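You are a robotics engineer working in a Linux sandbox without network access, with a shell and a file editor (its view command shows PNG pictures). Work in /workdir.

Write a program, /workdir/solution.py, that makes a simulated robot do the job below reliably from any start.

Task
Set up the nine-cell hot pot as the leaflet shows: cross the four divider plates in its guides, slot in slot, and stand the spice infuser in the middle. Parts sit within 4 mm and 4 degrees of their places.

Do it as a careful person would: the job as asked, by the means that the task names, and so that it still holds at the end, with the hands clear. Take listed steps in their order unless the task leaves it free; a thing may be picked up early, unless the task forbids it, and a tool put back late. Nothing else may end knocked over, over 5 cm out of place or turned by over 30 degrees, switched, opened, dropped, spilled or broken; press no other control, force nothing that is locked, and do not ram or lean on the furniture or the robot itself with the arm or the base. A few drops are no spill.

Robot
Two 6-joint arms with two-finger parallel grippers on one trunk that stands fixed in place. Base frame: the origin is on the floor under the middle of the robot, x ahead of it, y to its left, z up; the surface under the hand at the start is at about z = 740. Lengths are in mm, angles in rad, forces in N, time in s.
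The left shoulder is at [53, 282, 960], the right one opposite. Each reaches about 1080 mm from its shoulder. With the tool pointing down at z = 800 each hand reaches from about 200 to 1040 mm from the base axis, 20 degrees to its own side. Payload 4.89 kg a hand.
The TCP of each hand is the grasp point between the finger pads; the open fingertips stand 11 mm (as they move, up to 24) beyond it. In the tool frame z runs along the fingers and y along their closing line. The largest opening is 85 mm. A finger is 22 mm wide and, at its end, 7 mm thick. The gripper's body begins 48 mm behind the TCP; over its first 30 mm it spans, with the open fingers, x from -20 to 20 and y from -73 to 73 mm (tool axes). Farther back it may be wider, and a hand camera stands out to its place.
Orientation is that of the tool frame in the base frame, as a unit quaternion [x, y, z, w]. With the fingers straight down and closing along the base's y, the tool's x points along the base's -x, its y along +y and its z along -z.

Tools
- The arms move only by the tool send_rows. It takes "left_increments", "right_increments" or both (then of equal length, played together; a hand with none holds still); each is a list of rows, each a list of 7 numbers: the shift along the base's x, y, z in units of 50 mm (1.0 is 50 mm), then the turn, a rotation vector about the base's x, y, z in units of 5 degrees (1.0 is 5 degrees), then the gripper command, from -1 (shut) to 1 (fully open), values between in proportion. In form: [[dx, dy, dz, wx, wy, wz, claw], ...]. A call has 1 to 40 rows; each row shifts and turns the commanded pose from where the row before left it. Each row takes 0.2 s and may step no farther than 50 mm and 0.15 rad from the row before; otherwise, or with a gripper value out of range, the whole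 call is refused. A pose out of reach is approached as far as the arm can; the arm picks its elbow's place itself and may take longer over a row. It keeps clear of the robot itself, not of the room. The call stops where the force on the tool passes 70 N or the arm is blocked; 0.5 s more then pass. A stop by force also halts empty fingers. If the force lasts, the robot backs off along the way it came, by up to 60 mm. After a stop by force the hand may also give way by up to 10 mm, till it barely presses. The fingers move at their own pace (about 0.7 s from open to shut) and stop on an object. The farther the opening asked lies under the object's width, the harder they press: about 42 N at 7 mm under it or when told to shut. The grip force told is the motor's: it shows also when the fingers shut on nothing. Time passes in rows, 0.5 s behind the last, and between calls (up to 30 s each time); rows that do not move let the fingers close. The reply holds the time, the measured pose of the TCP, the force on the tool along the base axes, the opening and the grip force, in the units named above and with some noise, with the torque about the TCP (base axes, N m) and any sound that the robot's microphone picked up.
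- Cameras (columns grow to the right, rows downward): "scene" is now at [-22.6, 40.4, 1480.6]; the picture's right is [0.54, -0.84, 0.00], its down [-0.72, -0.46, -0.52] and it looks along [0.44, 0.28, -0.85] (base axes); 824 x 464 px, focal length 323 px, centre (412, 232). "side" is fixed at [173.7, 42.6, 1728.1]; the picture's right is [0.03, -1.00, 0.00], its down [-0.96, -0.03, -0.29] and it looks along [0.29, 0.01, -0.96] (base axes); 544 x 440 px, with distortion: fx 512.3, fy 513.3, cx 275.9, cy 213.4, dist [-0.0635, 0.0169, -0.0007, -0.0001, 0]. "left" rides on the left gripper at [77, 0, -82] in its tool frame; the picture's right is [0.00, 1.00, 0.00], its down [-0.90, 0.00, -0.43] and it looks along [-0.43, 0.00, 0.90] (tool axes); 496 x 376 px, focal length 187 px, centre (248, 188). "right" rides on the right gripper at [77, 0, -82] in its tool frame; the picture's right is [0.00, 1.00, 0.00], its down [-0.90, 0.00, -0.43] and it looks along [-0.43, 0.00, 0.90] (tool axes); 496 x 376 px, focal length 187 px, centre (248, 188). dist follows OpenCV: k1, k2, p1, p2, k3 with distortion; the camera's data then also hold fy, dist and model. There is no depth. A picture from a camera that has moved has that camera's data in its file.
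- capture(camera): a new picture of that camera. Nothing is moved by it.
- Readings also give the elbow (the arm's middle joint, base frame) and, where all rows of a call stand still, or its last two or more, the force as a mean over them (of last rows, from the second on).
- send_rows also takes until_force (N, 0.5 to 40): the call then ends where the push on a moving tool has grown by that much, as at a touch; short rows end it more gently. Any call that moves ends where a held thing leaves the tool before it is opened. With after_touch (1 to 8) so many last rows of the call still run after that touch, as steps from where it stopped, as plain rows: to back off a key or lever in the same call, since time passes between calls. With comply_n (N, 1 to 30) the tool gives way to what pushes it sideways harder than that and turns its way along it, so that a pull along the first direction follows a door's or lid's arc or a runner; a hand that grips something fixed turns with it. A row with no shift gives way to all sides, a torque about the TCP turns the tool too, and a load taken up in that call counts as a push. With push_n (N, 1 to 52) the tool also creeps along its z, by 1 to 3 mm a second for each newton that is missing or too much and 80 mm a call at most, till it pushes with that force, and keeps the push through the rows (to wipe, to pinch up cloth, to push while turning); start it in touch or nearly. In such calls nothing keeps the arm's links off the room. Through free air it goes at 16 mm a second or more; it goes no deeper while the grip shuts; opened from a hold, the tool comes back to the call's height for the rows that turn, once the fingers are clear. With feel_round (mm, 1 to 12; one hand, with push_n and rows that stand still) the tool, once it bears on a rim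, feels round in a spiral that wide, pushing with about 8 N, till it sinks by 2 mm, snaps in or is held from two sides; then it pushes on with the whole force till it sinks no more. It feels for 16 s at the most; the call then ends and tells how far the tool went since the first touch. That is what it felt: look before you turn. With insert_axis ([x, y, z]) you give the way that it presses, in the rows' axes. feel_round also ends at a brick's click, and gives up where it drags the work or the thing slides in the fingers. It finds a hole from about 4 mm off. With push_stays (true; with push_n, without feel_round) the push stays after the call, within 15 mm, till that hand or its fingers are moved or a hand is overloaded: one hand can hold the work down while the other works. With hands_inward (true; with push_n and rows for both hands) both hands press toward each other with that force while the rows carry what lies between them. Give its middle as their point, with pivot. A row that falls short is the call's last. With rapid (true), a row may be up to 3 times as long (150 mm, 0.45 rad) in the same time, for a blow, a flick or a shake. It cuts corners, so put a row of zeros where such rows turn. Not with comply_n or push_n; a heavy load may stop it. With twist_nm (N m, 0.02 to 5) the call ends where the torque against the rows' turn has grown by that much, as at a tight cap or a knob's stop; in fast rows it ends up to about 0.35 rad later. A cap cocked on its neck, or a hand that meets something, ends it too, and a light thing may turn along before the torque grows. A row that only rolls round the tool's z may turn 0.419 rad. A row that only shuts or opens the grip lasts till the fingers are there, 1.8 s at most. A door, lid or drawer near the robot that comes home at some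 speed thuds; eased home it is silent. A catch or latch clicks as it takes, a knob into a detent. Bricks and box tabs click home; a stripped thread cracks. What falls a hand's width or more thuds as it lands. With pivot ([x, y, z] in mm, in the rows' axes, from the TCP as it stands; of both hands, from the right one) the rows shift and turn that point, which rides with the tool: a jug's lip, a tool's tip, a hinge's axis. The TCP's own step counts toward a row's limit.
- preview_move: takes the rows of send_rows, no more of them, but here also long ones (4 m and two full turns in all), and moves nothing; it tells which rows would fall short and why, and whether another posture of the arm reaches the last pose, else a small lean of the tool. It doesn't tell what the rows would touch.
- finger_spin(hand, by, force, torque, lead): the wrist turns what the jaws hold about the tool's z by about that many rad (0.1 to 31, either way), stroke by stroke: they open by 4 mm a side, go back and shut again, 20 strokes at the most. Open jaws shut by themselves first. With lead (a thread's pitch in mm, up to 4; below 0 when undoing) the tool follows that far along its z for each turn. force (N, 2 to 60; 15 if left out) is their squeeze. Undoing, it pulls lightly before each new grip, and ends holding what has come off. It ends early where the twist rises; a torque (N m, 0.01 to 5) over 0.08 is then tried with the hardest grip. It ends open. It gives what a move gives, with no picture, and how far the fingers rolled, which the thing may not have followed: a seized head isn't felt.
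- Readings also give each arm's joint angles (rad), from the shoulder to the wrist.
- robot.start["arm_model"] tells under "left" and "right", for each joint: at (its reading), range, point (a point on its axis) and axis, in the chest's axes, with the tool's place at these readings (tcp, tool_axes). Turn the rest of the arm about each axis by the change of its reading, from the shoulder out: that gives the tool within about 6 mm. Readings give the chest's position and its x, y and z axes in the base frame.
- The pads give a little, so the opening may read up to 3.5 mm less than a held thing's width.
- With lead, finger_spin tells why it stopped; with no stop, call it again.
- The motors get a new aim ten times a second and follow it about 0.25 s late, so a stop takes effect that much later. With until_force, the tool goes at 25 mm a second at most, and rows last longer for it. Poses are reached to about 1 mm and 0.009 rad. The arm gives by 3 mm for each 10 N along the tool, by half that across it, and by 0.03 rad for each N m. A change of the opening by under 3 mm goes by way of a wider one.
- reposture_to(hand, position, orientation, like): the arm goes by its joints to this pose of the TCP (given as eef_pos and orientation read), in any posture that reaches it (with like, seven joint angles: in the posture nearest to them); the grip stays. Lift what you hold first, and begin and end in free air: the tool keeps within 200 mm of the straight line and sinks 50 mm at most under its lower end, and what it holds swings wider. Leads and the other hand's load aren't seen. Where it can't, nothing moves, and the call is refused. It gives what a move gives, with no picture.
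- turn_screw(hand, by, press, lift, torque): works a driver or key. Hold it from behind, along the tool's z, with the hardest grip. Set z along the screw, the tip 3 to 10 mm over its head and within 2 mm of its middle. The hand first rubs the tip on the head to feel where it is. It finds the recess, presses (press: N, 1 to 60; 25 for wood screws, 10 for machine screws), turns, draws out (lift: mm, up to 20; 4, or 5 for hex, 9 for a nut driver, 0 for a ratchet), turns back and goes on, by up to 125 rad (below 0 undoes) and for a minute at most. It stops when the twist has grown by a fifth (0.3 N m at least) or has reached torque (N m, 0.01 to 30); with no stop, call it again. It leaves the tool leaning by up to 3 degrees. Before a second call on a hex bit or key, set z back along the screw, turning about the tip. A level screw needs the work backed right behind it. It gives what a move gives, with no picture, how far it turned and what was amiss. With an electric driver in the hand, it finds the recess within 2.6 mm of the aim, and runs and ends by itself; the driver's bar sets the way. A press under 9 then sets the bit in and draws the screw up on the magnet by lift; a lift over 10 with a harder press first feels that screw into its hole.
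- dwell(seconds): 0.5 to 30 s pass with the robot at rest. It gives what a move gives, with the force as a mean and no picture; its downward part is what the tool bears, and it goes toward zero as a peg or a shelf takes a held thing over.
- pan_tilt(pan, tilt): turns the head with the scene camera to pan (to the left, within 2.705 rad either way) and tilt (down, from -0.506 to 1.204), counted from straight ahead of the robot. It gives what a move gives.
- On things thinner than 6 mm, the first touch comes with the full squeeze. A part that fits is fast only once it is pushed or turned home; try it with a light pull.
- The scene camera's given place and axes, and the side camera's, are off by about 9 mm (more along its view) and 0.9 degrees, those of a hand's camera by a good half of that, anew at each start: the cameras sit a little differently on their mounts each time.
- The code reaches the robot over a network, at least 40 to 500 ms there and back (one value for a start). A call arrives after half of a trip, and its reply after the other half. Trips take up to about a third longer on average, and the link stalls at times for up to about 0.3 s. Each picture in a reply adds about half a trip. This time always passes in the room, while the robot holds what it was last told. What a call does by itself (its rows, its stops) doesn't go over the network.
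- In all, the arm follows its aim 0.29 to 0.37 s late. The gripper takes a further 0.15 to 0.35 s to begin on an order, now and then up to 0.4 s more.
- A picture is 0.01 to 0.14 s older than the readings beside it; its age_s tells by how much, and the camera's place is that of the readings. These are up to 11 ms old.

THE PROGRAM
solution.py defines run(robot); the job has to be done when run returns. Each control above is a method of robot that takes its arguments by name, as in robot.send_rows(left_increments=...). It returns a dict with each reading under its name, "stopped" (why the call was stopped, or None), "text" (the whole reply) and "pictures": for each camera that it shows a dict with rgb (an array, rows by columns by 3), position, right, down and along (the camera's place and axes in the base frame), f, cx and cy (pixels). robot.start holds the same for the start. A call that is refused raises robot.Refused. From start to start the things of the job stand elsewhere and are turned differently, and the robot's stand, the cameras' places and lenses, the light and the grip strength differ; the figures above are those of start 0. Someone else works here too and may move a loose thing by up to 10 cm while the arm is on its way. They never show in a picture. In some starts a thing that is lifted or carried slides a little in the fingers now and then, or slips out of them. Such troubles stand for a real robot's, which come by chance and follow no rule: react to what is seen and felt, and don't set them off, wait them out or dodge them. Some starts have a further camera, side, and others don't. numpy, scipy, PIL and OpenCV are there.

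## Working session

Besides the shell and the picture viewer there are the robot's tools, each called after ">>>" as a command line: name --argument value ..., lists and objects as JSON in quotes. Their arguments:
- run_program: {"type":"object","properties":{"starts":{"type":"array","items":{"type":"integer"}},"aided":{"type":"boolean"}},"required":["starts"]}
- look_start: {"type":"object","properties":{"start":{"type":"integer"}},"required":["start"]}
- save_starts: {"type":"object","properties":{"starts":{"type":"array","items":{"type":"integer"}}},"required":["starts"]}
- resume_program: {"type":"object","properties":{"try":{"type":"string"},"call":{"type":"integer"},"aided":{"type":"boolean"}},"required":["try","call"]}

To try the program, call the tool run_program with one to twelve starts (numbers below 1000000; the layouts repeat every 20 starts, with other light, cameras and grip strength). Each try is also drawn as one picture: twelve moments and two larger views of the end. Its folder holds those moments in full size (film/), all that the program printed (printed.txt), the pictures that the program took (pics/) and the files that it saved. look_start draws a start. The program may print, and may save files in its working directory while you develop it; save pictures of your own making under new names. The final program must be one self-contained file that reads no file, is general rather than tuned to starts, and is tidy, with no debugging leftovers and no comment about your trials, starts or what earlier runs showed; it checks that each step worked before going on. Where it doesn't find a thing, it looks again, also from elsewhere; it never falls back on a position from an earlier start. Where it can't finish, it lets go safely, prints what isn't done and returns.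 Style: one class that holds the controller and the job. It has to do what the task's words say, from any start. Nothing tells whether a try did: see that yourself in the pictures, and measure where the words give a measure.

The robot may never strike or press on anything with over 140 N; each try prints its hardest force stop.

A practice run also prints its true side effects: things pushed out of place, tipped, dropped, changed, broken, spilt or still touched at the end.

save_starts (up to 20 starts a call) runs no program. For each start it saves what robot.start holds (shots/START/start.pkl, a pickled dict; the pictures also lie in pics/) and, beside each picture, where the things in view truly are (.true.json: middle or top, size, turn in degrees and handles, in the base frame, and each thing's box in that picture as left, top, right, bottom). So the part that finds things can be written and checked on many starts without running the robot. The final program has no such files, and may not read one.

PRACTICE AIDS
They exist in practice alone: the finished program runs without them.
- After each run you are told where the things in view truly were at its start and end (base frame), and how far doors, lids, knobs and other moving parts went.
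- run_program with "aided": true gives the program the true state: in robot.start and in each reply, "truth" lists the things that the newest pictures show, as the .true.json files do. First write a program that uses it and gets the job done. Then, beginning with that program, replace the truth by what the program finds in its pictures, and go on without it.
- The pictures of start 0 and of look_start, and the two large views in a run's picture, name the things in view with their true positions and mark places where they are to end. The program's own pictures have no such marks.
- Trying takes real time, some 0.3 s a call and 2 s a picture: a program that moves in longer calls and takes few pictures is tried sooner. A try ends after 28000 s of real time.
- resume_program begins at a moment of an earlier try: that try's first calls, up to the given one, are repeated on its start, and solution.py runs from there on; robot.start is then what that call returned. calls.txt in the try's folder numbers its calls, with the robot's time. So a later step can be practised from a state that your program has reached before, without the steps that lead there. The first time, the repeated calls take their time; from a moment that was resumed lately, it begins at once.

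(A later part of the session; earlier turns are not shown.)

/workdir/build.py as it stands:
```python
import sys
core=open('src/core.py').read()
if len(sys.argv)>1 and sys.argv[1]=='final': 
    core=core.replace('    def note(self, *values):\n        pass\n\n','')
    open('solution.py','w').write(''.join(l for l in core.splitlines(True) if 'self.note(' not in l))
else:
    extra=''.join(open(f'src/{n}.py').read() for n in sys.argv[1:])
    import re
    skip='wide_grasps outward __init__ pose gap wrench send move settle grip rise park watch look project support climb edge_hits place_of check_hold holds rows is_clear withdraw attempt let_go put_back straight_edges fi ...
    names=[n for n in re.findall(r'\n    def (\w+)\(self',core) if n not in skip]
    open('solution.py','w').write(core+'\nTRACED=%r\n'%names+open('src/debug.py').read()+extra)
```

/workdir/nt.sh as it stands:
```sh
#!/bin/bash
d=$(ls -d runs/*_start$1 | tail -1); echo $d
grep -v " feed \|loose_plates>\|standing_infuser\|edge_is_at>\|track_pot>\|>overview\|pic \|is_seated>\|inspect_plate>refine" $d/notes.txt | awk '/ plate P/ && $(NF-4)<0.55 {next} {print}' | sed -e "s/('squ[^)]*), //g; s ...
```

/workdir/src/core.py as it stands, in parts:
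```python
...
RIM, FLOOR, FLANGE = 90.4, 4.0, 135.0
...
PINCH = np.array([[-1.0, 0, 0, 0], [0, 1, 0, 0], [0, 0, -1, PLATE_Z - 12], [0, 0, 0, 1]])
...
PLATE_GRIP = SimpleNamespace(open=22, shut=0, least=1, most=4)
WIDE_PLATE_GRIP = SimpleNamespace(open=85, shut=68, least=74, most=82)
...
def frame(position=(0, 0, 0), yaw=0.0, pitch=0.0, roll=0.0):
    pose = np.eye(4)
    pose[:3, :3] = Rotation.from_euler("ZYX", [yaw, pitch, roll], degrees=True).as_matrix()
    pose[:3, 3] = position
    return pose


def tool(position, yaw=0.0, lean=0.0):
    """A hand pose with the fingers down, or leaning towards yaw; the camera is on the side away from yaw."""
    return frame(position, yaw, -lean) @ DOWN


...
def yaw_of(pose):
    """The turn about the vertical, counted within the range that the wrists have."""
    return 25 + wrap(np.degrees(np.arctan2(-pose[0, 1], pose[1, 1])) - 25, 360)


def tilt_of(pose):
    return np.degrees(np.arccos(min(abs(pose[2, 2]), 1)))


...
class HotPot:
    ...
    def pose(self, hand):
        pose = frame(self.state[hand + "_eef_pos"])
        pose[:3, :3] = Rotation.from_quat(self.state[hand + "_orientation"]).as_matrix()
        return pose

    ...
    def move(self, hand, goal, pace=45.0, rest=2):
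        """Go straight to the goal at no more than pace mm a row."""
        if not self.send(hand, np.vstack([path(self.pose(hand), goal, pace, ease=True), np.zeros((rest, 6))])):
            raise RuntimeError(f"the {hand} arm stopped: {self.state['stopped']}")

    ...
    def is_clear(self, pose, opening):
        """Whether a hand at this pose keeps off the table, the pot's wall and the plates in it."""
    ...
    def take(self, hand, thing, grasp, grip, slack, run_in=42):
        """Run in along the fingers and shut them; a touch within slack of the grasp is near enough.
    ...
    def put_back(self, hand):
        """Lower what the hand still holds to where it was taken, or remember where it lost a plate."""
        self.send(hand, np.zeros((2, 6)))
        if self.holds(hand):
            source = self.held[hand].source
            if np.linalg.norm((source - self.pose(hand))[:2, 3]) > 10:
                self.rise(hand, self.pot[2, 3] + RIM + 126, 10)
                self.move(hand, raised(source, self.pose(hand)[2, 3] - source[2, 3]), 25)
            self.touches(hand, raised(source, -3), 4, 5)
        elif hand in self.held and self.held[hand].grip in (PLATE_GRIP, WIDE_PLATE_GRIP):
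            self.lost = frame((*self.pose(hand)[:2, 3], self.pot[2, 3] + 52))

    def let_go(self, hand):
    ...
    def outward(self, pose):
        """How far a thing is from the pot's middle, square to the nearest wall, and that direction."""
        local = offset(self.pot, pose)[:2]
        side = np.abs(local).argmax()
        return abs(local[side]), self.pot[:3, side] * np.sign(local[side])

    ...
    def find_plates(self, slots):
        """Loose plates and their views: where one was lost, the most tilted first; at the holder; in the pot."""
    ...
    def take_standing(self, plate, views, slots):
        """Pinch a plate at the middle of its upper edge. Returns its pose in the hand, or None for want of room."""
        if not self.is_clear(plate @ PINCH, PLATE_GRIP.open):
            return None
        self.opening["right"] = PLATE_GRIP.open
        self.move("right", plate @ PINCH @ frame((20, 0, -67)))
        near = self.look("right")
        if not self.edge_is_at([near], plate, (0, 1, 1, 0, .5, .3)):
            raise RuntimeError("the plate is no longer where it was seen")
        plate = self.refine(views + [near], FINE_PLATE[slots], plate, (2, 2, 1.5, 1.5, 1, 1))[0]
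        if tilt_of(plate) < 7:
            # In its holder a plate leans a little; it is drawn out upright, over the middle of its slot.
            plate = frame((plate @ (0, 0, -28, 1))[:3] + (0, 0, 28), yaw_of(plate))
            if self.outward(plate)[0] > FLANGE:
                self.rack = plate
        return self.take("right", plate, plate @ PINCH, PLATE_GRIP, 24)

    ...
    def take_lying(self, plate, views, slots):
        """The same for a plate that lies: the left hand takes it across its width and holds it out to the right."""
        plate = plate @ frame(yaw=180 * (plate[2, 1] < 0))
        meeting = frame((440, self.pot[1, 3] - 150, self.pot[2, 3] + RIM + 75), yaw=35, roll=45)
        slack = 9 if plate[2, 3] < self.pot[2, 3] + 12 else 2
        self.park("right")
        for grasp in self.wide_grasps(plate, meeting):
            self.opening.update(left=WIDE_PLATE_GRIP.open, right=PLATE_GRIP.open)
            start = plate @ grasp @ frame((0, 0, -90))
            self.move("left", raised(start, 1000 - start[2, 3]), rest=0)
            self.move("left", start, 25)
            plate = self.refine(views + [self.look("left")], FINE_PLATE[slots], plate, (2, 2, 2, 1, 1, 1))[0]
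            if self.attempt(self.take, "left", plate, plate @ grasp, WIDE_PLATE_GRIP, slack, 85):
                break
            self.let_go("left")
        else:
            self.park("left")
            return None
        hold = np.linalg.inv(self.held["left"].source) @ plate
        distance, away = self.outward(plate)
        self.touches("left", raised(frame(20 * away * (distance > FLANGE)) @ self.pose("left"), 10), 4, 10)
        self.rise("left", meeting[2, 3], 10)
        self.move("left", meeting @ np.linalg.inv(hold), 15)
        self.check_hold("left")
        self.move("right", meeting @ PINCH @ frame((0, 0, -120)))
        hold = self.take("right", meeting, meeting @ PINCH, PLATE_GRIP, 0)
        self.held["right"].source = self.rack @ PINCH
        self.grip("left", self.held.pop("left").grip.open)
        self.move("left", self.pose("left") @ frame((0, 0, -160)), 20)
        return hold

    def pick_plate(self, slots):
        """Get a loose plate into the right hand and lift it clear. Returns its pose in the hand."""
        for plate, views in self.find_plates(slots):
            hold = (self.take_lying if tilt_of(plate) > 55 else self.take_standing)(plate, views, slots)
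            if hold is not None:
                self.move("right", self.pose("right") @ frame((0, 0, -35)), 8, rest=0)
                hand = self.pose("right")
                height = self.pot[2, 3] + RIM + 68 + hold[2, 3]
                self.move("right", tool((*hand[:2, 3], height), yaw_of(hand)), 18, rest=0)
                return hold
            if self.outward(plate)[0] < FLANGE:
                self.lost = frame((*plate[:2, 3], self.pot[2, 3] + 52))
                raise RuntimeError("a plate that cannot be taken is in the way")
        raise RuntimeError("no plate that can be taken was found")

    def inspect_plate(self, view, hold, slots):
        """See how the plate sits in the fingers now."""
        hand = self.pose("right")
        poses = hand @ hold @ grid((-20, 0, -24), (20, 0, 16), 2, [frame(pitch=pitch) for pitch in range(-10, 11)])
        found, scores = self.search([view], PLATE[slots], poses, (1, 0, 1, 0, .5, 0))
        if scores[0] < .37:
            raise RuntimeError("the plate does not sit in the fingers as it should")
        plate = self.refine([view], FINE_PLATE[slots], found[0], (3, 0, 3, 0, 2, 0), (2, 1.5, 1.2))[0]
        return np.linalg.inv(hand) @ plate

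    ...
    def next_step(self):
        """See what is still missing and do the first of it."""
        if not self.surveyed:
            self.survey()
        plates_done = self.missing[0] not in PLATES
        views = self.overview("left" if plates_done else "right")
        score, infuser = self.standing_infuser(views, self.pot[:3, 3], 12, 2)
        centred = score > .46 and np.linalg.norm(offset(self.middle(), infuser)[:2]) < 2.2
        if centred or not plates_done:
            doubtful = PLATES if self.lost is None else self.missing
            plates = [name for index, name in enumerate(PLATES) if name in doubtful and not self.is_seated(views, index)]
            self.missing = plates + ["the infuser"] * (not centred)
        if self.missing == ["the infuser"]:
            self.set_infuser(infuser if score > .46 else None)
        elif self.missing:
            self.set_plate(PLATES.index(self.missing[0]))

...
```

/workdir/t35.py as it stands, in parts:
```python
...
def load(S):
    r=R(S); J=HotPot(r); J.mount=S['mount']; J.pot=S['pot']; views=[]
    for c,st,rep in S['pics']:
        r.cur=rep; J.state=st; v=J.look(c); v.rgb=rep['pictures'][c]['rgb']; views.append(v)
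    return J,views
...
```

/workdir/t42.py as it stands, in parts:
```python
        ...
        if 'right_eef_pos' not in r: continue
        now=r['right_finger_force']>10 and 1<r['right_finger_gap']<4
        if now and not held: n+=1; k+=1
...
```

>>> resume_program --try "027_start5" --call 182 --aided true

```text
start 5: the program ran to its end; ended at 826 s after 265 calls; force stops 0; side effects: none; picture: runs/045_start5/film.png
truly, at the start (base frame, mm): square pot middle [419.0, 59.0, 785.0], turned -87.0 degrees; divider plate middle [484.0, -149.0, 792.0], turned 12.0 degrees; divider plate middle [491.0, -185.0, 792.0], turned 12.0 degrees; divider plate middle [499.0, -220.0, 792.0], turned 12.0 degrees; divider plate middle [506.0, -255.0, 792.0], turned 12.0 degrees; spice infuser middle [346.0, 297.0, 792.0], turned 72.0 degrees; leaflet middle [796.0, 55.0, 873.0], turned -97.0 degrees; test key middle [492.0, -590.0, 811.0], slid to -0.0 (shut 0.0, open 3.0); leaflet middle [835.0, -620.0, 873.0], turned -90.0 degrees; plate holder middle [495.0, -201.0, 758.0], turned -78.0 degrees; blue lane button middle [521.0, -744.0, 764.0], turned -90.0 degrees
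truly, at the end (base frame, mm): square pot middle [419.0, 61.0, 785.0], turned -87.0 degrees; divider plate middle [419.0, 101.0, 784.0], turned 3.0 degrees; divider plate middle [422.0, 21.0, 784.0], turned 3.0 degrees; divider plate middle [409.0, -39.0, 829.0], turned 56.0 degrees; divider plate middle [378.0, 64.0, 856.0], turned 89.0 degrees; spice infuser middle [346.0, 297.0, 792.0], turned 72.0 degrees; leaflet middle [796.0, 55.0, 873.0], turned -97.0 degrees; test key middle [492.0, -590.0, 811.0], slid to -0.0 (shut 0.0, open 3.0); plate holder middle [495.0, -201.0, 758.0], turned -78.0 degrees
truly, parts that move: test key slides from 0 (shut) to 3 (open) mm: -0 at the start, -0 to -0 on the way, -0 at the end
SETBACK call 24 the fingers met something on their way i~
SETBACK call 54 the fingers met something on their way i~
SETBACK call 70 the fingers met something on their way i~
SETBACK call 100 the fingers met something on their way i~
SETBACK call 118 the fingers met something on their way i~
LIMIT
ONE PLATE SET
```

>>> resume_program --try "027_start2" --call 308 --aided true

```text
start 2: the program ran to its end; ended at 611 s after 91 calls; force stops 0; side effects: none; picture: runs/046_start2/film.png
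truly, at the start (base frame, mm): square pot middle [381.0, 155.0, 785.0], turned -92.0 degrees; divider plate middle [327.0, -43.0, 792.0], turned 7.0 degrees; divider plate middle [331.0, -78.0, 792.0], turned 7.0 degrees; divider plate middle [336.0, -114.0, 792.0], turned 7.0 degrees; divider plate middle [340.0, -150.0, 792.0], turned 7.0 degrees; spice infuser middle [437.0, 361.0, 792.0], turned -154.0 degrees; leaflet middle [724.0, 147.0, 873.0], turned -99.0 degrees; test key middle [442.0, -490.0, 811.0], slid to -0.0 (shut 0.0, open 3.0); plate holder middle [333.0, -95.0, 758.0], turned -83.0 degrees
truly, at the end (base frame, mm): square pot middle [381.0, 155.0, 785.0], turned -92.0 degrees; divider plate middle [382.0, 194.0, 784.0], turned -2.0 degrees; divider plate middle [380.0, 114.0, 784.0], turned -2.0 degrees; divider plate middle [341.0, 155.0, 784.0], turned 88.0 degrees; divider plate middle [421.0, 153.0, 784.0], turned -92.0 degrees; spice infuser middle [437.0, 361.0, 792.0], turned -154.0 degrees; test key middle [442.0, -490.0, 811.0], slid to -0.0 (shut 0.0, open 3.0); leaflet middle [724.0, 147.0, 873.0], turned -99.0 degrees; leaflet middle [785.0, -520.0, 873.0], turned -90.0 degrees; blue lane button middle [471.0, -644.0, 764.0], turned -90.0 degrees
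truly, parts that move: test key slides from 0 (shut) to 3 (open) mm: -0 at the start, -0 to -0 on the way, -0 at the end
ONE PLATE SET
```

```bash
cd /workdir; for k in 10 5 2; do ./nt.sh $k 200 | grep -v " plate P\|RAISE [pns][ie]" | head -26; done
```

```text
runs/044_start10
 4 292.3 overview>track_pot True
 4 292.3 next_step>is_seated False
 4 292.3 next_step>is_seated False
 11 314.4 wide_grasps>reaches False
 12 314.4 wide_grasps>reaches True
 15 323.6 take_lying>refine (P[ 381.4 -44.1 777.4 -179.6 0.2 91.8] 0.77)
 17 329.1 take>touches True
 17 329.1 RAISE take the fingers met something on their way in
 17 329.1 SETBACK the fingers met something on their way in
 17 329.1 TRUTH [('pla', [383.0, -97.0, 758.0], -99.0, 0), ('div', [400.0, 200.0, 784.0], 4.0, 0), ('div', [404.0, 120.0, 784.0], 4.0, 0), ('div', [38
 20 333.4 wide_grasps>reaches False
 21 333.4 wide_grasps>reaches True
 24 337.6 take_lying>refine (P[ 381.4 -44. 777.4 -179.6 0.2 91.9] 0.76)
 26 343.5 take>touches False
 28 345.9 attempt>take P[102. 0.5 -3. 0. 0. -80. ]
 29 347.9 take_lying>touches False
 34 366.9 take>touches False
 37 370.7 take_lying>take P[ -0. -0. 28. 180. 0. 180.]
 40 376.3 pick_plate>take_lying P[ -0. -0. 28. 180. 0. 180.]
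 42 381.3 set_plate>pick_plate P[ -0. -0. 28. 180. 0. 180.]
 46 390.4 set_plate>track_pot True
 47 390.4 inspect_plate>search (P[363. 158.9 898.4 93.6 0. 0.2] [0.63 0.63 0.58 0.57])
 47 390.4 set_plate>inspect_plate P[ -1.1 -0. 28.8 180. 0.5 180. ]
 91 434.3 set_plate>feed True
 96 442.5 set_plate>set_plate None
runs/045_start5
 4 311.0 overview>track_pot True
 4 311.0 next_step>is_seated False
 4 311.0 next_step>is_seated False
 11 333.4 wide_grasps>reaches True
 14 339.2 take_lying>refine (P[ 408.8 -42.2 830.9 -123. -3.1 92.8] 0.77)
 16 345.4 take>touches False
 18 348.1 attempt>take P[102. 0. 4. 180. 0. -90.]
 19 349.5 take_lying>touches False
 24 367.3 take>touches True
 24 367.3 RAISE take the fingers met something on their way in
 24 367.3 RAISE take_lying the fingers met something on their way in
 24 367.3 SETBACK the fingers met something on their way in
 24 367.3 TRUTH [('pla', [495.0, -201.0, 758.0], -78.0, 0), ('div', [419.0, 99.0, 784.0], 3.0, 0), ('div', [422.0, 19.0, 784.0], 3.0, 0), ('div', [450
 32 393.8 put_back>touches True
 42 416.4 overview>track_pot True
 42 416.4 next_step>is_seated True
 42 416.4 next_step>is_seated False
 42 416.4 next_step>is_seated False
 42 416.4 next_step>is_seated False
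 49 438.3 wide_grasps>reaches True
 52 449.1 take_lying>refine (P[411. -40.4 830.5 56.5 3.5 87.4] 0.62)
 54 455.4 take>touches True
 54 455.4 RAISE take the fingers met something on their way in
 54 455.4 SETBACK the fingers met something on their way in
 54 455.4 TRUTH [('pla', [495.0, -201.0, 758.0], -78.0, 0), ('div', [419.0, 99.0, 784.0], 3.0, 0), ('div', [422.0, 19.0, 784.0], 3.0, 0), ('div', [410
runs/046_start2
 4 472.8 overview>track_pot True
 4 472.8 next_step>is_seated False
 11 496.2 wide_grasps>reaches False
 12 496.2 wide_grasps>reaches True
 15 505.7 take_lying>refine (P[ 378. -44.1 790.7 -165.6 12.6 65. ] 0.71)
 17 511.4 take>touches False
 20 514.8 attempt>take P[-52. -0. 4. 0. 0. -90.]
 21 516.7 take_lying>touches False
 26 535.0 take>touches False
 29 538.6 take_lying>take P[ -0. 0. 28. 180. 0. 180.]
 32 544.2 pick_plate>take_lying P[ -0. 0. 28. 180. 0. 180.]
 34 548.9 set_plate>pick_plate P[ -0. 0. 28. 180. 0. 180.]
 37 555.8 set_plate>track_pot True
 38 555.8 inspect_plate>search (P[420.6 152.9 896.1 87.7 0.1 0. ] [0.64 0.63 0.63 0.63])
 38 555.8 set_plate>inspect_plate P[ 0.5 0. 27.1 180. -0. 180. ]
 82 596.2 set_plate>feed True
 87 604.0 set_plate>set_plate None
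```

```bash
cd /workdir && grep -v " feed " runs/045_start5/notes.txt | grep "TRUTH\|STOP\|take P\|reaches\|put_back" | sed -e "s/('squ[^)]*), //g; s/  */ /g" | cut -c1-420 | head -30; python - <<'E'
import pickle,numpy as np
np.set_printoptions(suppress=True,precision=2,linewidth=200)
C=pickle.load(open('runs/045_start5/log.pkl','rb'))['calls']
for i in range(15,26):
    r=C[i]['reply']; T=r.get('truth',[]); T=T['things'] if isinstance(T,dict) else T
    print(i,C[i]['name'],C[i]['stack'][-2:],r.get('left_finger_gap'),r.get('left_ft_force'),r.get('left_wrist_torque'),r.get('left_eef_pos'),r.get('right_eef_pos'),[(a['centre'],a['yaw'],a['tilt']) for a in T if a['name']=='divider plate' and a['centre'][2]>800])
E
```

```text
 11 333.4 wide_grasps>reaches True
 18 348.1 attempt>take P[102. 0. 4. 180. 0. -90.]
 24 367.3 TRUTH [('pla', [495.0, -201.0, 758.0], -78.0, 0), ('div', [419.0, 99.0, 784.0], 3.0, 0), ('div', [422.0, 19.0, 784.0], 3.0, 0), ('div', [450.0, -100.0, 887.0], -137.0, 134), ('div', [506.0, -255.0, 792.0], 12.0, 178), ('spi', [346.0, 297.0, 792.0], 72.0, 0)]
 32 393.8 put_back>touches True
 49 438.3 wide_grasps>reaches True
 54 455.4 TRUTH [('pla', [495.0, -201.0, 758.0], -78.0, 0), ('div', [419.0, 99.0, 784.0], 3.0, 0), ('div', [422.0, 19.0, 784.0], 3.0, 0), ('div', [410.0, -40.0, 829.0], 57.0, 87), ('div', [506.0, -255.0, 792.0], 12.0, 178), ('spi', [346.0, 297.0, 792.0], 72.0, 0)]
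 57 459.6 wide_grasps>reaches True
 64 473.1 attempt>take P[ 82. -0. 4. 180. 0. -90.]
 70 488.4 TRUTH [('pla', [495.0, -201.0, 758.0], -78.0, 0), ('div', [419.0, 99.0, 784.0], 3.0, 0), ('div', [422.0, 19.0, 784.0], 3.0, 0), ('div', [443.0, -95.0, 897.0], 39.0, 45), ('div', [506.0, -255.0, 792.0], 12.0, 178), ('spi', [346.0, 297.0, 792.0], 72.0, 0)]
 78 511.6 put_back>touches True
 95 557.5 wide_grasps>reaches True
100 574.7 TRUTH [('pla', [495.0, -201.0, 758.0], -78.0, 0), ('div', [419.0, 99.0, 784.0], 3.0, 0), ('div', [422.0, 19.0, 784.0], 3.0, 0), ('div', [410.0, -41.0, 829.0], 56.0, 87), ('div', [506.0, -255.0, 792.0], 12.0, 178), ('spi', [346.0, 297.0, 792.0], 72.0, 0)]
103 578.8 wide_grasps>reaches True
112 594.3 attempt>take P[ 82. -0. 4. 180. 0. -90.]
118 609.8 TRUTH [('pla', [495.0, -201.0, 758.0], -78.0, 0), ('div', [419.0, 99.0, 784.0], 3.0, 0), ('div', [422.0, 19.0, 784.0], 3.0, 0), ('div', [443.0, -96.0, 896.0], 38.0, 46), ('div', [506.0, -255.0, 792.0], 12.0, 178), ('spi', [346.0, 297.0, 792.0], 72.0, 0)]
126 633.1 put_back>touches True
146 682.1 take_standing>take P[ 0. 0. 28. 180. 0. 180.]
15 send_rows ['take', 'touches'] 85.0 [-0.1, -0.7, 0.2] [-0.01, -0.02, 0.0] [353.7, -127.9, 840.0] [519.1, -350.5, 1100.3] [([410.0, -42.0, 830.0], 57.0, 88)]
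16 send_rows ['take', 'grip'] 79.9 [0.0, 0.8, 1.2] [-0.02, -0.01, 0.0] [353.7, -127.9, 840.1] [519.1, -350.4, 1100.3] [([410.0, -42.0, 830.0], 57.0, 88)]
17 send_rows ['take', 'grip'] 79.9 [-0.8, -0.4, 1.3] [-0.01, 0.04, 0.02] [353.8, -127.9, 840.1] [519.1, -350.4, 1100.3] [([410.0, -42.0, 830.0], 57.0, 88)]
18 send_rows ['take_lying', 'touches'] 79.9 [0.2, 0.2, -3.6] [-0.23, 0.13, 0.01] [353.5, -127.8, 850.2] [519.1, -350.4, 1100.3] [([410.0, -42.0, 839.0], 57.0, 88)]
19 send_rows ['rise', 'move'] 79.9 [-0.5, 0.5, -2.6] [-0.24, 0.19, -0.01] [353.9, -128.1, 905.6] [519.2, -350.5, 1100.3] [([409.0, -45.0, 875.0], 57.0, 87)]
20 send_rows ['take_lying', 'move'] 79.9 [0.3, 0.0, -3.1] [0.19, -0.22, -0.01] [522.0, -28.9, 908.0] [519.2, -350.5, 1100.3] [([450.0, -102.0, 890.0], -136.0, 135)]
21 send_rows ['take_lying', 'move'] 79.9 [0.0, 0.5, -1.9] [0.21, -0.18, 0.02] [522.5, -29.2, 907.7] [499.8, -176.3, 1009.7] [([450.0, -102.0, 890.0], -136.0, 135)]
22 send_rows ['take', 'move'] 79.9 [0.4, 0.1, -2.7] [0.2, -0.2, 0.01] [522.4, -29.2, 907.7] [467.7, -131.2, 956.1] [([450.0, -102.0, 890.0], -136.0, 135)]
23 send_rows ['take', 'touches'] 79.9 [-0.2, 0.1, -2.8] [0.2, -0.23, 0.01] [522.2, -28.1, 906.3] [462.1, -121.9, 943.9] [([450.0, -100.0, 887.0], -137.0, 134)]
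24 send_rows ['attempt', 'put_back'] 79.9 [-0.1, -0.5, -2.1] [0.17, -0.18, 0.0] [522.2, -28.1, 906.2] [462.2, -121.9, 944.0] [([450.0, -100.0, 887.0], -137.0, 134)]
25 send_rows ['rise', 'move'] 79.9 [0.1, 0.4, -3.4] [0.16, -0.2, -0.01] [522.3, -28.1, 906.2] [462.3, -121.9, 959.7] [([450.0, -100.0, 887.0], -137.0, 134)]
```

```bash
cd /workdir && python - <<'E'
s=open('src/core.py').read()
def rep(a,b):
    global s
    assert s.count(a)==1,a
    s=s.replace(a,b)
rep("            self.opening.update(left=WIDE_PLATE_GRIP.open, right=PLATE_GRIP.open)\n","            self.opening[\"left\"] = WIDE_PLATE_GRIP.open\n")
rep('''        self.move("right", meeting @ PINCH @ frame((0, 0, -120)))
''','''        # Held near one end the plate sags, so the right hand comes with its fingers well apart.
        self.opening["right"] = 65
        self.move("right", meeting @ PINCH @ frame((0, 0, -120)))
''')
i=s.index('    def pick_plate('); j=s.index('    def inspect_plate(')
s=s[:i]+'''    def pick_plate(self, slots):
        """Get a loose plate into the right hand and lift it clear. Returns its pose in the hand."""
        for plate, views in self.find_plates(slots):
            if self.outward(plate)[0] < FLANGE:
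                self.mark_lost(plate)
            hold = (self.take_lying if tilt_of(plate) > 55 else self.take_standing)(plate, views, slots)
            if hold is not None:
                self.lost = None
                self.move("right", self.pose("right") @ frame((0, 0, -35)), 8, rest=0)
                hand = self.pose("right")
                height = self.pot[2, 3] + RIM + 68 + hold[2, 3]
                self.move("right", tool((*hand[:2, 3], height), yaw_of(hand)), 18, rest=0)
                return hold
            if self.lost is not None:
                raise RuntimeError("a plate that cannot be taken is in the way")
        raise RuntimeError("no plate that can be taken was found")

'''+s[j:]
rep('''            self.lost = frame((*self.pose(hand)[:2, 3], self.pot[2, 3] + 52))
''','''            self.mark_lost(self.pose(hand))

    def mark_lost(self, pose):
        """The next search for a plate begins below this pose."""
        self.lost = frame((*pose[:2, 3], self.pot[2, 3] + 52))
''')
open('src/core.py','w').write(s)
E
python build.py res && python -c "import ast;ast.parse(open('solution.py').read())"; awk 'length>122' src/core.py
```

```text
(no output)
```

>>> resume_program --try "027_start5" --call 182 --aided true

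```text
start 5: the program ran to its end; ended at 465 s after 92 calls; force stops 0; side effects: none; picture: runs/047_start5/film.png
truly, at the start (base frame, mm): square pot middle [419.0, 59.0, 785.0], turned -87.0 degrees; divider plate middle [484.0, -149.0, 792.0], turned 12.0 degrees; divider plate middle [491.0, -185.0, 792.0], turned 12.0 degrees; divider plate middle [499.0, -220.0, 792.0], turned 12.0 degrees; divider plate middle [506.0, -255.0, 792.0], turned 12.0 degrees; spice infuser middle [346.0, 297.0, 792.0], turned 72.0 degrees; leaflet middle [796.0, 55.0, 873.0], turned -97.0 degrees; test key middle [492.0, -590.0, 811.0], slid to -0.0 (shut 0.0, open 3.0); leaflet middle [835.0, -620.0, 873.0], turned -90.0 degrees; plate holder middle [495.0, -201.0, 758.0], turned -78.0 degrees; blue lane button middle [521.0, -744.0, 764.0], turned -90.0 degrees
truly, at the end (base frame, mm): square pot middle [420.0, 59.0, 785.0], turned -87.0 degrees; divider plate middle [418.0, 99.0, 784.0], turned 3.0 degrees; divider plate middle [422.0, 19.0, 784.0], turned 3.0 degrees; divider plate middle [380.0, 58.0, 784.0], turned -87.0 degrees; divider plate middle [506.0, -255.0, 792.0], turned 12.0 degrees; spice infuser middle [346.0, 297.0, 792.0], turned 72.0 degrees; leaflet middle [796.0, 55.0, 873.0], turned -97.0 degrees; test key middle [492.0, -590.0, 811.0], slid to -0.0 (shut 0.0, open 3.0); plate holder middle [495.0, -201.0, 758.0], turned -78.0 degrees
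truly, parts that move: test key slides from 0 (shut) to 3 (open) mm: -0 at the start, -0 to -0 on the way, -0 at the end
ONE PLATE SET
```

>>> resume_program --try "027_start6" --call 188 --aided true

```text
start 6: the program ran to its end; ended at 447 s after 92 calls; force stops 0; side effects: none; picture: runs/048_start6/film.png
truly, at the start (base frame, mm): square pot middle [495.0, 179.0, 785.0], turned -86.0 degrees; divider plate middle [544.0, -57.0, 792.0], turned -30.0 degrees; divider plate middle [526.0, -88.0, 792.0], turned -30.0 degrees; divider plate middle [508.0, -119.0, 792.0], turned -30.0 degrees; divider plate middle [489.0, -150.0, 792.0], turned -30.0 degrees; spice infuser middle [494.0, 382.0, 792.0], turned 160.0 degrees; plate holder middle [517.0, -102.0, 758.0], turned -120.0 degrees; leaflet middle [781.0, 114.0, 873.0], turned -88.0 degrees; test key middle [492.0, -490.0, 811.0], slid to -0.0 (shut 0.0, open 3.0)
truly, at the end (base frame, mm): square pot middle [495.0, 179.0, 785.0], turned -86.0 degrees; divider plate middle [492.0, 218.0, 784.0], turned 4.0 degrees; divider plate middle [498.0, 138.0, 784.0], turned 4.0 degrees; divider plate middle [455.0, 176.0, 784.0], turned -86.0 degrees; divider plate middle [490.0, -149.0, 792.0], turned -30.0 degrees; spice infuser middle [494.0, 382.0, 792.0], turned 160.0 degrees; test key middle [492.0, -490.0, 811.0], slid to -0.0 (shut 0.0, open 3.0); leaflet middle [781.0, 114.0, 873.0], turned -88.0 degrees; plate holder middle [517.0, -102.0, 758.0], turned -120.0 degrees; blue lane button middle [521.0, -644.0, 764.0], turned -90.0 degrees; leaflet middle [835.0, -520.0, 873.0], turned -90.0 degrees
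truly, parts that move: test key slides from 0 (shut) to 3 (open) mm: -0 at the start, -0 to -0 on the way, -0 at the end
ONE PLATE SET
```

>>> resume_program --try "027_start11" --call 53 --aided true

```text
start 11: the program ran to its end; ended at 591 s after 170 calls; force stops 0; side effects: none; picture: runs/049_start11/film.png
truly, at the start (base frame, mm): square pot middle [403.0, 174.0, 785.0], turned 91.0 degrees; divider plate middle [524.0, -100.0, 792.0], turned -19.0 degrees; divider plate middle [512.0, -134.0, 792.0], turned -19.0 degrees; divider plate middle [501.0, -168.0, 792.0], turned -19.0 degrees; divider plate middle [489.0, -203.0, 792.0], turned -19.0 degrees; spice infuser middle [377.0, 367.0, 792.0], turned 80.0 degrees; plate holder middle [507.0, -150.0, 758.0], turned -109.0 degrees; leaflet middle [778.0, 153.0, 873.0], turned -89.0 degrees
truly, at the end (base frame, mm): square pot middle [403.0, 174.0, 785.0], turned 91.0 degrees; divider plate middle [522.0, -104.0, 792.0], turned -19.0 degrees; divider plate middle [504.0, -101.0, 815.0], turned -19.0 degrees; divider plate middle [499.0, -175.0, 792.0], turned -18.0 degrees; divider plate middle [487.0, -210.0, 792.0], turned -19.0 degrees; spice infuser middle [377.0, 367.0, 792.0], turned 80.0 degrees; test key middle [492.0, -540.0, 811.0], slid to -0.0 (shut 0.0, open 3.0); plate holder middle [504.0, -158.0, 758.0], turned -109.0 degrees
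truly, parts that move: test key slides from 0 (shut) to 3 (open) mm: -0 at the start, -0 to -0 on the way, -0 at the end
SETBACK call 10 the plate is no longer where it was seen~
SETBACK call 34 the right hand does not hold the part~
SETBACK call 65 the right hand does not hold the part~
SETBACK call 85 the plate is no longer where it was seen~
SETBACK call 112 the right hand does not hold the part~
SETBACK call 132 the plate is no longer where it was seen~
SETBACK call 158 the right hand does not hold the part~
Not done: plate 1, plate 2, plate 3, plate 4, the infuser (the right hand does not hold the part)
```

```bash
cd /workdir; for k in 5 6 11; do ./nt.sh $k 200 | grep -v " plate P\|RAISE [pns][ie]\|is_seated\|track_pot" | head -20; done
```

```text
runs/047_start5
 8 318.7 pick_plate>mark_lost None
 11 332.6 wide_grasps>reaches True
 14 338.4 take_lying>refine (P[ 408.8 -42.1 830.9 -123.1 -3.1 92.7] 0.79)
 16 344.5 take>touches False
 21 350.9 attempt>take P[102. 0. 4. 180. 0. -90.]
 22 352.4 take_lying>touches False
 27 370.8 take>touches False
 30 375.1 take_lying>take P[ -0. 0. 28. 180. 0. 180.]
 33 381.3 pick_plate>take_lying P[ -0. 0. 28. 180. 0. 180.]
 35 386.4 set_plate>pick_plate P[ -0. 0. 28. 180. 0. 180.]
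 39 398.1 inspect_plate>search (P[379. 56.3 897.6 92.4 -0.4 -0. ] [0.62 0.61 0.61 0.6 ])
 39 398.1 set_plate>inspect_plate P[ 0.1 0. 27.5 180. 0.4 180. ]
 83 447.5 set_plate>feed True
 88 456.9 set_plate>set_plate None
runs/048_start6
 11 322.8 wide_grasps>reaches False
 12 322.8 wide_grasps>reaches True
 15 331.8 take_lying>refine (P[518.3 -44.1 778.1 162.6 -0. 90.9] 0.76)
 17 337.6 take>touches False
 19 340.3 attempt>take P[ 52. 0. 4. 0. 0. -90.]
 20 342.3 take_lying>touches False
 25 360.6 take>touches False
 29 366.0 take_lying>take P[ -0. -0. 28. 180. 0. 180.]
 32 371.9 pick_plate>take_lying P[ -0. -0. 28. 180. 0. 180.]
 34 377.0 set_plate>pick_plate P[ -0. -0. 28. 180. 0. 180.]
 38 384.1 inspect_plate>search (P[455.6 176.3 900.7 93.8 0.5 -0.3] [0.59 0.59 0.59 0.59])
 38 384.1 set_plate>inspect_plate P[ -1.6 0. 25.1 180. 0.2 180. ]
 83 430.8 set_plate>feed True
 88 439.0 set_plate>set_plate None
runs/049_start11
 10 148.1 take_standing>edge_is_at False
 10 148.1 RAISE take_standing the plate is no longer where it was seen
 10 148.1 SETBACK the plate is no longer where it was seen
 10 148.1 TRUTH [('pla', [507.0, -150.0, 758.0], -109.0, 0), ('div', [525.0, -97.0, 792.0], -19.0, 4), ('div', [506.0, -96.0, 814.0], -19.0, 19), ('di
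 28 194.2 take_standing>edge_is_at True
 28 194.2 take_standing>refine (P[506.1 -96.8 815.3 -18.9 0. -19.6] 0.57)
 30 198.2 take>touches False
 34 207.2 RAISE take the right hand does not hold the part
 34 207.2 RAISE take_standing the right hand does not hold the part
 34 207.2 SETBACK the right hand does not hold the part
 34 207.2 TRUTH [('pla', [506.0, -152.0, 758.0], -109.0, 0), ('div', [524.0, -99.0, 792.0], -19.0, 4), ('div', [506.0, -97.0, 815.0], -19.0, 18), ('di
 35 208.3 put_back>mark_lost None
 58 289.5 take_standing>edge_is_at True
 58 289.5 take_standing>refine (P[505.9 -97.9 815.1 -18.8 -0. -17.6] 0.64)
 60 293.5 take>touches False
 65 303.8 RAISE take the right hand does not hold the part
 65 303.8 RAISE take_standing the right hand does not hold the part
 65 303.8 SETBACK the right hand does not hold the part
 65 303.8 TRUTH [('pla', [505.0, -154.0, 758.0], -109.0, 0), ('div', [523.0, -101.0, 792.0], -19.0, 4), ('div', [505.0, -99.0, 815.0], -19.0, 16), ('d
```

```bash
cd /workdir && python - <<'E'
import pickle
C=pickle.load(open('runs/049_start11/log.pkl','rb'))['calls']
print([(i,C[i]['reply'].get('right_finger_gap')) for i in (33,64,111,157)])
s=open('src/core.py').read()
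def rep(a,b):
    global s
    assert s.count(a)==1,a
    s=s.replace(a,b)
rep('''        """Pinch a plate at the middle of its upper edge. Returns its pose in the hand, or None for want of room."""
        if not self.is_clear(plate @ PINCH, PLATE_GRIP.open):
            return None
''','''        """Pinch a plate at the middle of its upper edge, less deeply if it leans on something.

        Returns its pose in the hand, or None for want of room."""
        spare = 0 if tilt_of(plate) < 10 else 20
        pinch = PINCH @ frame((0, 0, -spare))
        if not self.is_clear(plate @ pinch, PLATE_GRIP.open):
            return None
''')
rep('''        return self.take("right", plate, plate @ PINCH, PLATE_GRIP, 24)''','''        return self.take("right", plate, plate @ pinch, PLATE_GRIP, 24 - spare)''')
open('src/core.py','w').write(s)
E
python build.py res; sed -n '/def take_standing/,/def wide_grasps/p' src/core.py; grep " plate P" runs/049_start11/notes.txt | awk '$(NF-4)>0.5' | head -12 | cut -c1-120
```

```text
[(33, 6.9), (64, 6.3), (111, 5.7), (157, 5.7)]
    def take_standing(self, plate, views, slots):
        """Pinch a plate at the middle of its upper edge, less deeply if it leans on something.

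        Returns its pose in the hand, or None for want of room."""
        spare = 0 if tilt_of(plate) < 10 else 20
        pinch = PINCH @ frame((0, 0, -spare))
        if not self.is_clear(plate @ pinch, PLATE_GRIP.open):
            return None
        self.opening["right"] = PLATE_GRIP.open
        self.move("right", plate @ PINCH @ frame((20, 0, -67)))
        near = self.look("right")
        if not self.edge_is_at([near], plate, (0, 1, 1, 0, .5, .3)):
            raise RuntimeError("the plate is no longer where it was seen")
        plate = self.refine(views + [near], FINE_PLATE[slots], plate, (2, 2, 1.5, 1.5, 1, 1))[0]
        if tilt_of(plate) < 7:
            # In its holder a plate leans a little; it is drawn out upright, over the middle of its slot.
            plate = frame((plate @ (0, 0, -28, 1))[:3] + (0, 0, 28), yaw_of(plate))
            if self.outward(plate)[0] > FLANGE:
                self.rack = plate
        return self.take("right", plate, plate @ pinch, PLATE_GRIP, 24 - spare)

    def wide_grasps(self, plate, meeting):
  8 137.6 plate P[525.4 -98.1 791.7 -18.8   0.2  -4.8] 0.53 0.58 0.71 -0.00 0
 54 254.8 plate P[ 500.6 -170.   792.5  -18.9   -0.1   -1.2] 0.54 0.50 0.16 0.21 0
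 54 254.8 plate P[ 500.8 -169.3  793.6  -19.2   -0.1   -1.8] 0.56 0.49 0.17 0.22 1.00
 56 270.7 plate P[ 500.7 -169.4  792.6  -18.8   -0.1   -0.2] 0.64 0.49 0.09 0.42 0
 56 270.7 plate P[505.9 -98.  815.2 -18.8  -0.1 -17.6] 0.60 0.63 0.60 -0.03 1.00
 56 270.7 plate P[ 500.6 -170.5  792.2  -18.8   -0.1   -2.2] 0.58 0.47 0.09 0.40 1.00
101 382.9 plate P[ 499.7 -173.1  792.5  -18.6   -0.1    2.3] 0.53 0.58 0.06 0.52 1.00
103 392.8 plate P[ 499.5 -173.6  791.6  -18.6   -0.     2.2] 0.60 0.56 0.04 0.48 0
103 392.8 plate P[ 499.5 -173.4  792.2  -18.6   -0.     2.2] 0.62 0.58 0.03 0.48 1.00
103 392.8 plate P[ 499.4 -173.8  790.9  -18.5   -0.1    2. ] 0.58 0.56 0.05 0.47 1.00
105 407.9 plate P[ 499.7 -172.9  792.8  -18.5   -0.1    2.5] 0.69 0.59 -0.02 0.54 0
105 407.9 plate P[ 488.3 -207.3  792.4  -18.4    0.1    2.5] 0.51 0.45 -0.11 0.09 0
```

>>> resume_program --try "027_start11" --call 53 --aided true

```text
start 11: the program ran to its end; ended at 320 s after 115 calls; force stops 0; side effects: none; picture: runs/050_start11/film.png
truly, at the start (base frame, mm): square pot middle [403.0, 174.0, 785.0], turned 91.0 degrees; divider plate middle [524.0, -100.0, 792.0], turned -19.0 degrees; divider plate middle [512.0, -134.0, 792.0], turned -19.0 degrees; divider plate middle [501.0, -168.0, 792.0], turned -19.0 degrees; divider plate middle [489.0, -203.0, 792.0], turned -19.0 degrees; spice infuser middle [377.0, 367.0, 792.0], turned 80.0 degrees; plate holder middle [507.0, -150.0, 758.0], turned -109.0 degrees; leaflet middle [778.0, 153.0, 873.0], turned -89.0 degrees
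truly, at the end (base frame, mm): square pot middle [403.0, 174.0, 785.0], turned 91.0 degrees; divider plate middle [526.0, -95.0, 792.0], turned -19.0 degrees; divider plate middle [404.0, 214.0, 784.0], turned 1.0 degrees; divider plate middle [502.0, -163.0, 792.0], turned -19.0 degrees; divider plate middle [491.0, -197.0, 792.0], turned -19.0 degrees; spice infuser middle [377.0, 367.0, 792.0], turned 80.0 degrees; test key middle [492.0, -540.0, 811.0], slid to -0.0 (shut 0.0, open 3.0); leaflet middle [778.0, 153.0, 873.0], turned -89.0 degrees; plate holder middle [508.0, -148.0, 758.0], turned -109.0 degrees
truly, parts that move: test key slides from 0 (shut) to 3 (open) mm: -0 at the start, -0 to -0 on the way, -0 at the end
SETBACK call 10 the plate is no longer where it was seen~
SETBACK call 28 the plate is no longer where it was seen~
ONE PLATE SET
```

```bash
cd /workdir; for k in 11; do ./nt.sh $k 200 | grep -v " plate P\|RAISE [pns][ie]\|is_seated\|track_pot" | head -30; done
```

```text
runs/050_start11
 10 148.4 take_standing>edge_is_at False
 10 148.4 RAISE take_standing the plate is no longer where it was seen
 10 148.4 SETBACK the plate is no longer where it was seen
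 10 148.4 TRUTH [('pla', [507.0, -150.0, 758.0], -109.0, 0), ('div', [525.0, -97.0, 792.0], -19.0, 4), ('div', [506.0, -96.0, 814.0], -19.0, 19), ('di
 28 191.5 take_standing>edge_is_at False
 28 191.5 RAISE take_standing the plate is no longer where it was seen
 28 191.5 SETBACK the plate is no longer where it was seen
 28 191.5 TRUTH [('pla', [507.0, -150.0, 758.0], -109.0, 0), ('div', [525.0, -97.0, 792.0], -19.0, 4), ('div', [506.0, -96.0, 814.0], -19.0, 19), ('di
 46 236.5 take_standing>edge_is_at True
 46 236.5 take_standing>refine (P[506. -96.8 815.4 -18.9 0.1 -19.4] 0.55)
 48 240.5 take>touches False
 54 248.4 take_standing>take P[ 0. 0. 48. -180. 0. -180.]
 54 248.4 pick_plate>take_standing P[ 0. 0. 48. -180. 0. -180.]
 56 253.6 set_plate>pick_plate P[ 0. 0. 48. -180. 0. -180.]
 59 257.9 inspect_plate>search (P[399.1 215.2 896.8 1.3 -0.4 -0. ] [0.71 0.71 0.71 0.71])
 59 257.9 set_plate>inspect_plate P[ 1.8 0. 49.8 -180. 0.5 -180. ]
106 304.4 set_plate>feed True
111 312.6 set_plate>set_plate None
```

```bash
cd /workdir && cp src/core.py src/core_v7.txt && python build.py final && python - <<'E'
import ast,re,collections
src=open('solution.py').read(); t=ast.parse(src)
names=collections.Counter(re.findall(r'[A-Za-z_]\w*',src))
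defs=[n.name for n in ast.walk(t) if isinstance(n,(ast.FunctionDef,ast.ClassDef))]
tops=[x.id for n in t.body if isinstance(n,ast.Assign) for tg in n.targets for x in ast.walk(tg) if isinstance(x,ast.Name)]
print('unused',[n for n in defs+tops if names[n]<2])
for f in ast.walk(t):
    if isinstance(f,ast.FunctionDef):
        st={x.id for x in ast.walk(f) if isinstance(x,ast.Name) and isinstance(x.ctx,ast.Store)}|{a.arg for a in f.args.args}
        ld={x.id for x in ast.walk(f) if isinstance(x,ast.Name) and isinstance(x.ctx,ast.Load)}
        if st-ld-{'_','self'}: print(f.name,st-ld)
print('long',[i for i,l in enumerate(src.splitlines(),1) if len(l)>122], len(src.splitlines()))
print([l.strip() for l in src.splitlines() if '#' in l and '---' not in l])
print(re.findall(r'\b(open\(|truth|pickle|note|print\()',src))
E
sed -n '/def put_back/,/def let_go/p;/def find_plates/,/def inspect_plate/p' solution.py
```

```text
unused ['__init__']
long [] 1047
['# Finger openings: on the way in, asked for while holding, and the range that shows the part is there.', '# In its holder a plate leans a little; it is drawn out upright, over the middle of its slot.', '# Held near one end the plate sags, so the right hand comes with its fingers well apart.']
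['print(']
    def put_back(self, hand):
        """Lower what the hand still holds to where it was taken, or remember where it lost a plate."""
        self.send(hand, np.zeros((2, 6)))
        if self.holds(hand):
            source = self.held[hand].source
            if np.linalg.norm((source - self.pose(hand))[:2, 3]) > 10:
                self.rise(hand, self.pot[2, 3] + RIM + 126, 10)
                self.move(hand, raised(source, self.pose(hand)[2, 3] - source[2, 3]), 25)
            self.touches(hand, raised(source, -3), 4, 5)
        elif hand in self.held and self.held[hand].grip in (PLATE_GRIP, WIDE_PLATE_GRIP):
            self.mark_lost(self.pose(hand))

    def mark_lost(self, pose):
        """The next search for a plate begins below this pose."""
        self.lost = frame((*pose[:2, 3], self.pot[2, 3] + 52))

    def let_go(self, hand):
    def find_plates(self, slots):
        """Loose plates and their views: where one was lost, the most tilted first; at the holder; in the pot."""
        lost, self.lost = self.lost, None
        for spot in [lost] * (lost is not None) + [self.rack, raised(self.pot, 52)]:
            views = []
            for turn, lean in ((0, 3), (-75, 32), (-40, 20), (75, 32)):
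                self.move("right", sight(spot[:3, 3], yaw_of(spot) + turn, lean, 285))
                views.append(self.look("right"))
                plates = self.loose_plates(views, spot[:3, 3], slots) if len(views) > 1 else []
                for plate in sorted(plates, key=tilt_of, reverse=True) if spot is lost else plates:
                    yield plate, views
            self.park("left")

    def take_standing(self, plate, views, slots):
        """Pinch a plate at the middle of its upper edge, less deeply if it leans on something.

        Returns its pose in the hand, or None for want of room."""
        spare = 0 if tilt_of(plate) < 10 else 20
        pinch = PINCH @ frame((0, 0, -spare))
        if not self.is_clear(plate @ pinch, PLATE_GRIP.open):
            return None
        self.opening["right"] = PLATE_GRIP.open
        self.move("right", plate @ PINCH @ frame((20, 0, -67)))
        near = self.look("right")
        if not self.edge_is_at([near], plate, (0, 1, 1, 0, .5, .3)):
            raise RuntimeError("the plate is no longer where it was seen")
        plate = self.refine(views + [near], FINE_PLATE[slots], plate, (2, 2, 1.5, 1.5, 1, 1))[0]
        if tilt_of(plate) < 7:
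            # In its holder a plate leans a little; it is drawn out upright, over the middle of its slot.
            plate = frame((plate @ (0, 0, -28, 1))[:3] + (0, 0, 28), yaw_of(plate))
            if self.outward(plate)[0] > FLANGE:
                self.rack = plate
        return self.take("right", plate, plate @ pinch, PLATE_GRIP, 24 - spare)

    def wide_grasps(self, plate, meeting):
        """Ways to span a lying plate's width that are clear and within reach, each well apart from those before."""
        ways = product(range(52, 103, 10), (0, 10, -10, 20, -20), (1, -1), (0, 180))
        tried = []
        for along, roll, end, spin in sorted(ways, key=lambda way: way[0] + 2 * abs(way[1])):
            grasp = frame((along * end, 4 - .7 * abs(roll), 0), roll=roll - 90) @ DOWN @ frame(yaw=spin)
            at = raised(plate @ grasp, max(self.pot[2, 3] + 12 - plate[2, 3], 0))
            if all(abs(along * end - other) > 25 for other in tried) and self.is_clear(at, WIDE_PLATE_GRIP.open):
                if self.reaches("left", raised(at, 150), at, raised(at, 150), meeting @ grasp):
                    tried.append(along * end)
                    yield grasp

    def take_lying(self, plate, views, slots):
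        """The same for a plate that lies: the left hand takes it across its width and holds it out to the right."""
        plate = plate @ frame(yaw=180 * (plate[2, 1] < 0))
        meeting = frame((440, self.pot[1, 3] - 150, self.pot[2, 3] + RIM + 75), yaw=35, roll=45)
        slack = 9 if plate[2, 3] < self.pot[2, 3] + 12 else 2
        self.park("right")
        for grasp in self.wide_grasps(plate, meeting):
            self.opening["left"] = WIDE_PLATE_GRIP.open
            start = plate @ grasp @ frame((0, 0, -90))
            self.move("left", raised(start, 1000 - start[2, 3]), rest=0)
            self.move("left", start, 25)
            plate = self.refine(views + [self.look("left")], FINE_PLATE[slots], plate, (2, 2, 2, 1, 1, 1))[0]
            if self.attempt(self.take, "left", plate, plate @ grasp, WIDE_PLATE_GRIP, slack, 85):
                break
            self.let_go("left")
        else:
            self.park("left")
            return None
        hold = np.linalg.inv(self.held["left"].source) @ plate
        distance, away = self.outward(plate)
        self.touches("left", raised(frame(20 * away * (distance > FLANGE)) @ self.pose("left"), 10), 4, 10)
        self.rise("left", meeting[2, 3], 10)
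        self.move("left", meeting @ np.linalg.inv(hold), 15)
        self.check_hold("left")
        # Held near one end the plate sags, so the right hand comes with its fingers well apart.
        self.opening["right"] = 65
        self.move("right", meeting @ PINCH @ frame((0, 0, -120)))
        hold = self.take("right", meeting, meeting @ PINCH, PLATE_GRIP, 0)
        self.held["right"].source = self.rack @ PINCH
        self.grip("left", self.held.pop("left").grip.open)
        self.move("left", self.pose("left") @ frame((0, 0, -160)), 20)
        return hold

    def pick_plate(self, slots):
        """Get a loose plate into the right hand and lift it clear. Returns its pose in the hand."""
        for plate, views in self.find_plates(slots):
            if self.outward(plate)[0] < FLANGE:
                self.mark_lost(plate)
            hold = (self.take_lying if tilt_of(plate) > 55 else self.take_standing)(plate, views, slots)
            if hold is not None:
                self.lost = None
                self.move("right", self.pose("right") @ frame((0, 0, -35)), 8, rest=0)
                hand = self.pose("right")
                height = self.pot[2, 3] + RIM + 68 + hold[2, 3]
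                self.move("right", tool((*hand[:2, 3], height), yaw_of(hand)), 18, rest=0)
                return hold
            if self.lost is not None:
                raise RuntimeError("a plate that cannot be taken is in the way")
        raise RuntimeError("no plate that can be taken was found")

    def inspect_plate(self, view, hold, slots):
```

```bash
cd /workdir && python - <<'E'
s=open('src/core.py').read()
a='''            self.missing = plates + ["the infuser"] * (not centred)
'''
assert s.count(a)==1
s=s.replace(a,'''            if self.missing[0] not in plates:
                self.lost = None
'''+a)
open('src/core.py','w').write(s)
E
cp src/core.py src/core_v7.txt; python build.py final && cp solution.py tmp/final_051.py && python -c "import solution" && sed -n '/def next_step/,$p' solution.py
```

```text
    def next_step(self):
        """See what is still missing and do the first of it."""
        if not self.surveyed:
            self.survey()
        plates_done = self.missing[0] not in PLATES
        views = self.overview("left" if plates_done else "right")
        score, infuser = self.standing_infuser(views, self.pot[:3, 3], 12, 2)
        centred = score > .46 and np.linalg.norm(offset(self.middle(), infuser)[:2]) < 2.2
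        if centred or not plates_done:
            doubtful = PLATES if self.lost is None else self.missing
            plates = [name for index, name in enumerate(PLATES) if name in doubtful and not self.is_seated(views, index)]
            if self.missing[0] not in plates:
                self.lost = None
            self.missing = plates + ["the infuser"] * (not centred)
        if self.missing == ["the infuser"]:
            self.set_infuser(infuser if score > .46 else None)
        elif self.missing:
            self.set_plate(PLATES.index(self.missing[0]))

    def attempt(self, step, *arguments):
        try:
            step(*arguments)
        except (RuntimeError, self.robot.Refused) as setback:
            self.trouble = setback
            return False
        return True

    def work(self):
        setbacks = 0
        for _ in range(20):
            if not self.attempt(self.next_step):
                setbacks += 1
                for hand, step in product(("right", "left"), (self.put_back, self.let_go, self.park)):
                    self.attempt(step, hand)
            if not self.missing or setbacks > 6:
                break
        for hand in OTHER:
            self.attempt(self.park, hand)
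        print(f"Not done: {', '.join(self.missing)} ({self.trouble})" if self.missing else "The hot pot is set up.")


def run(robot):
    HotPot(robot).work()
```

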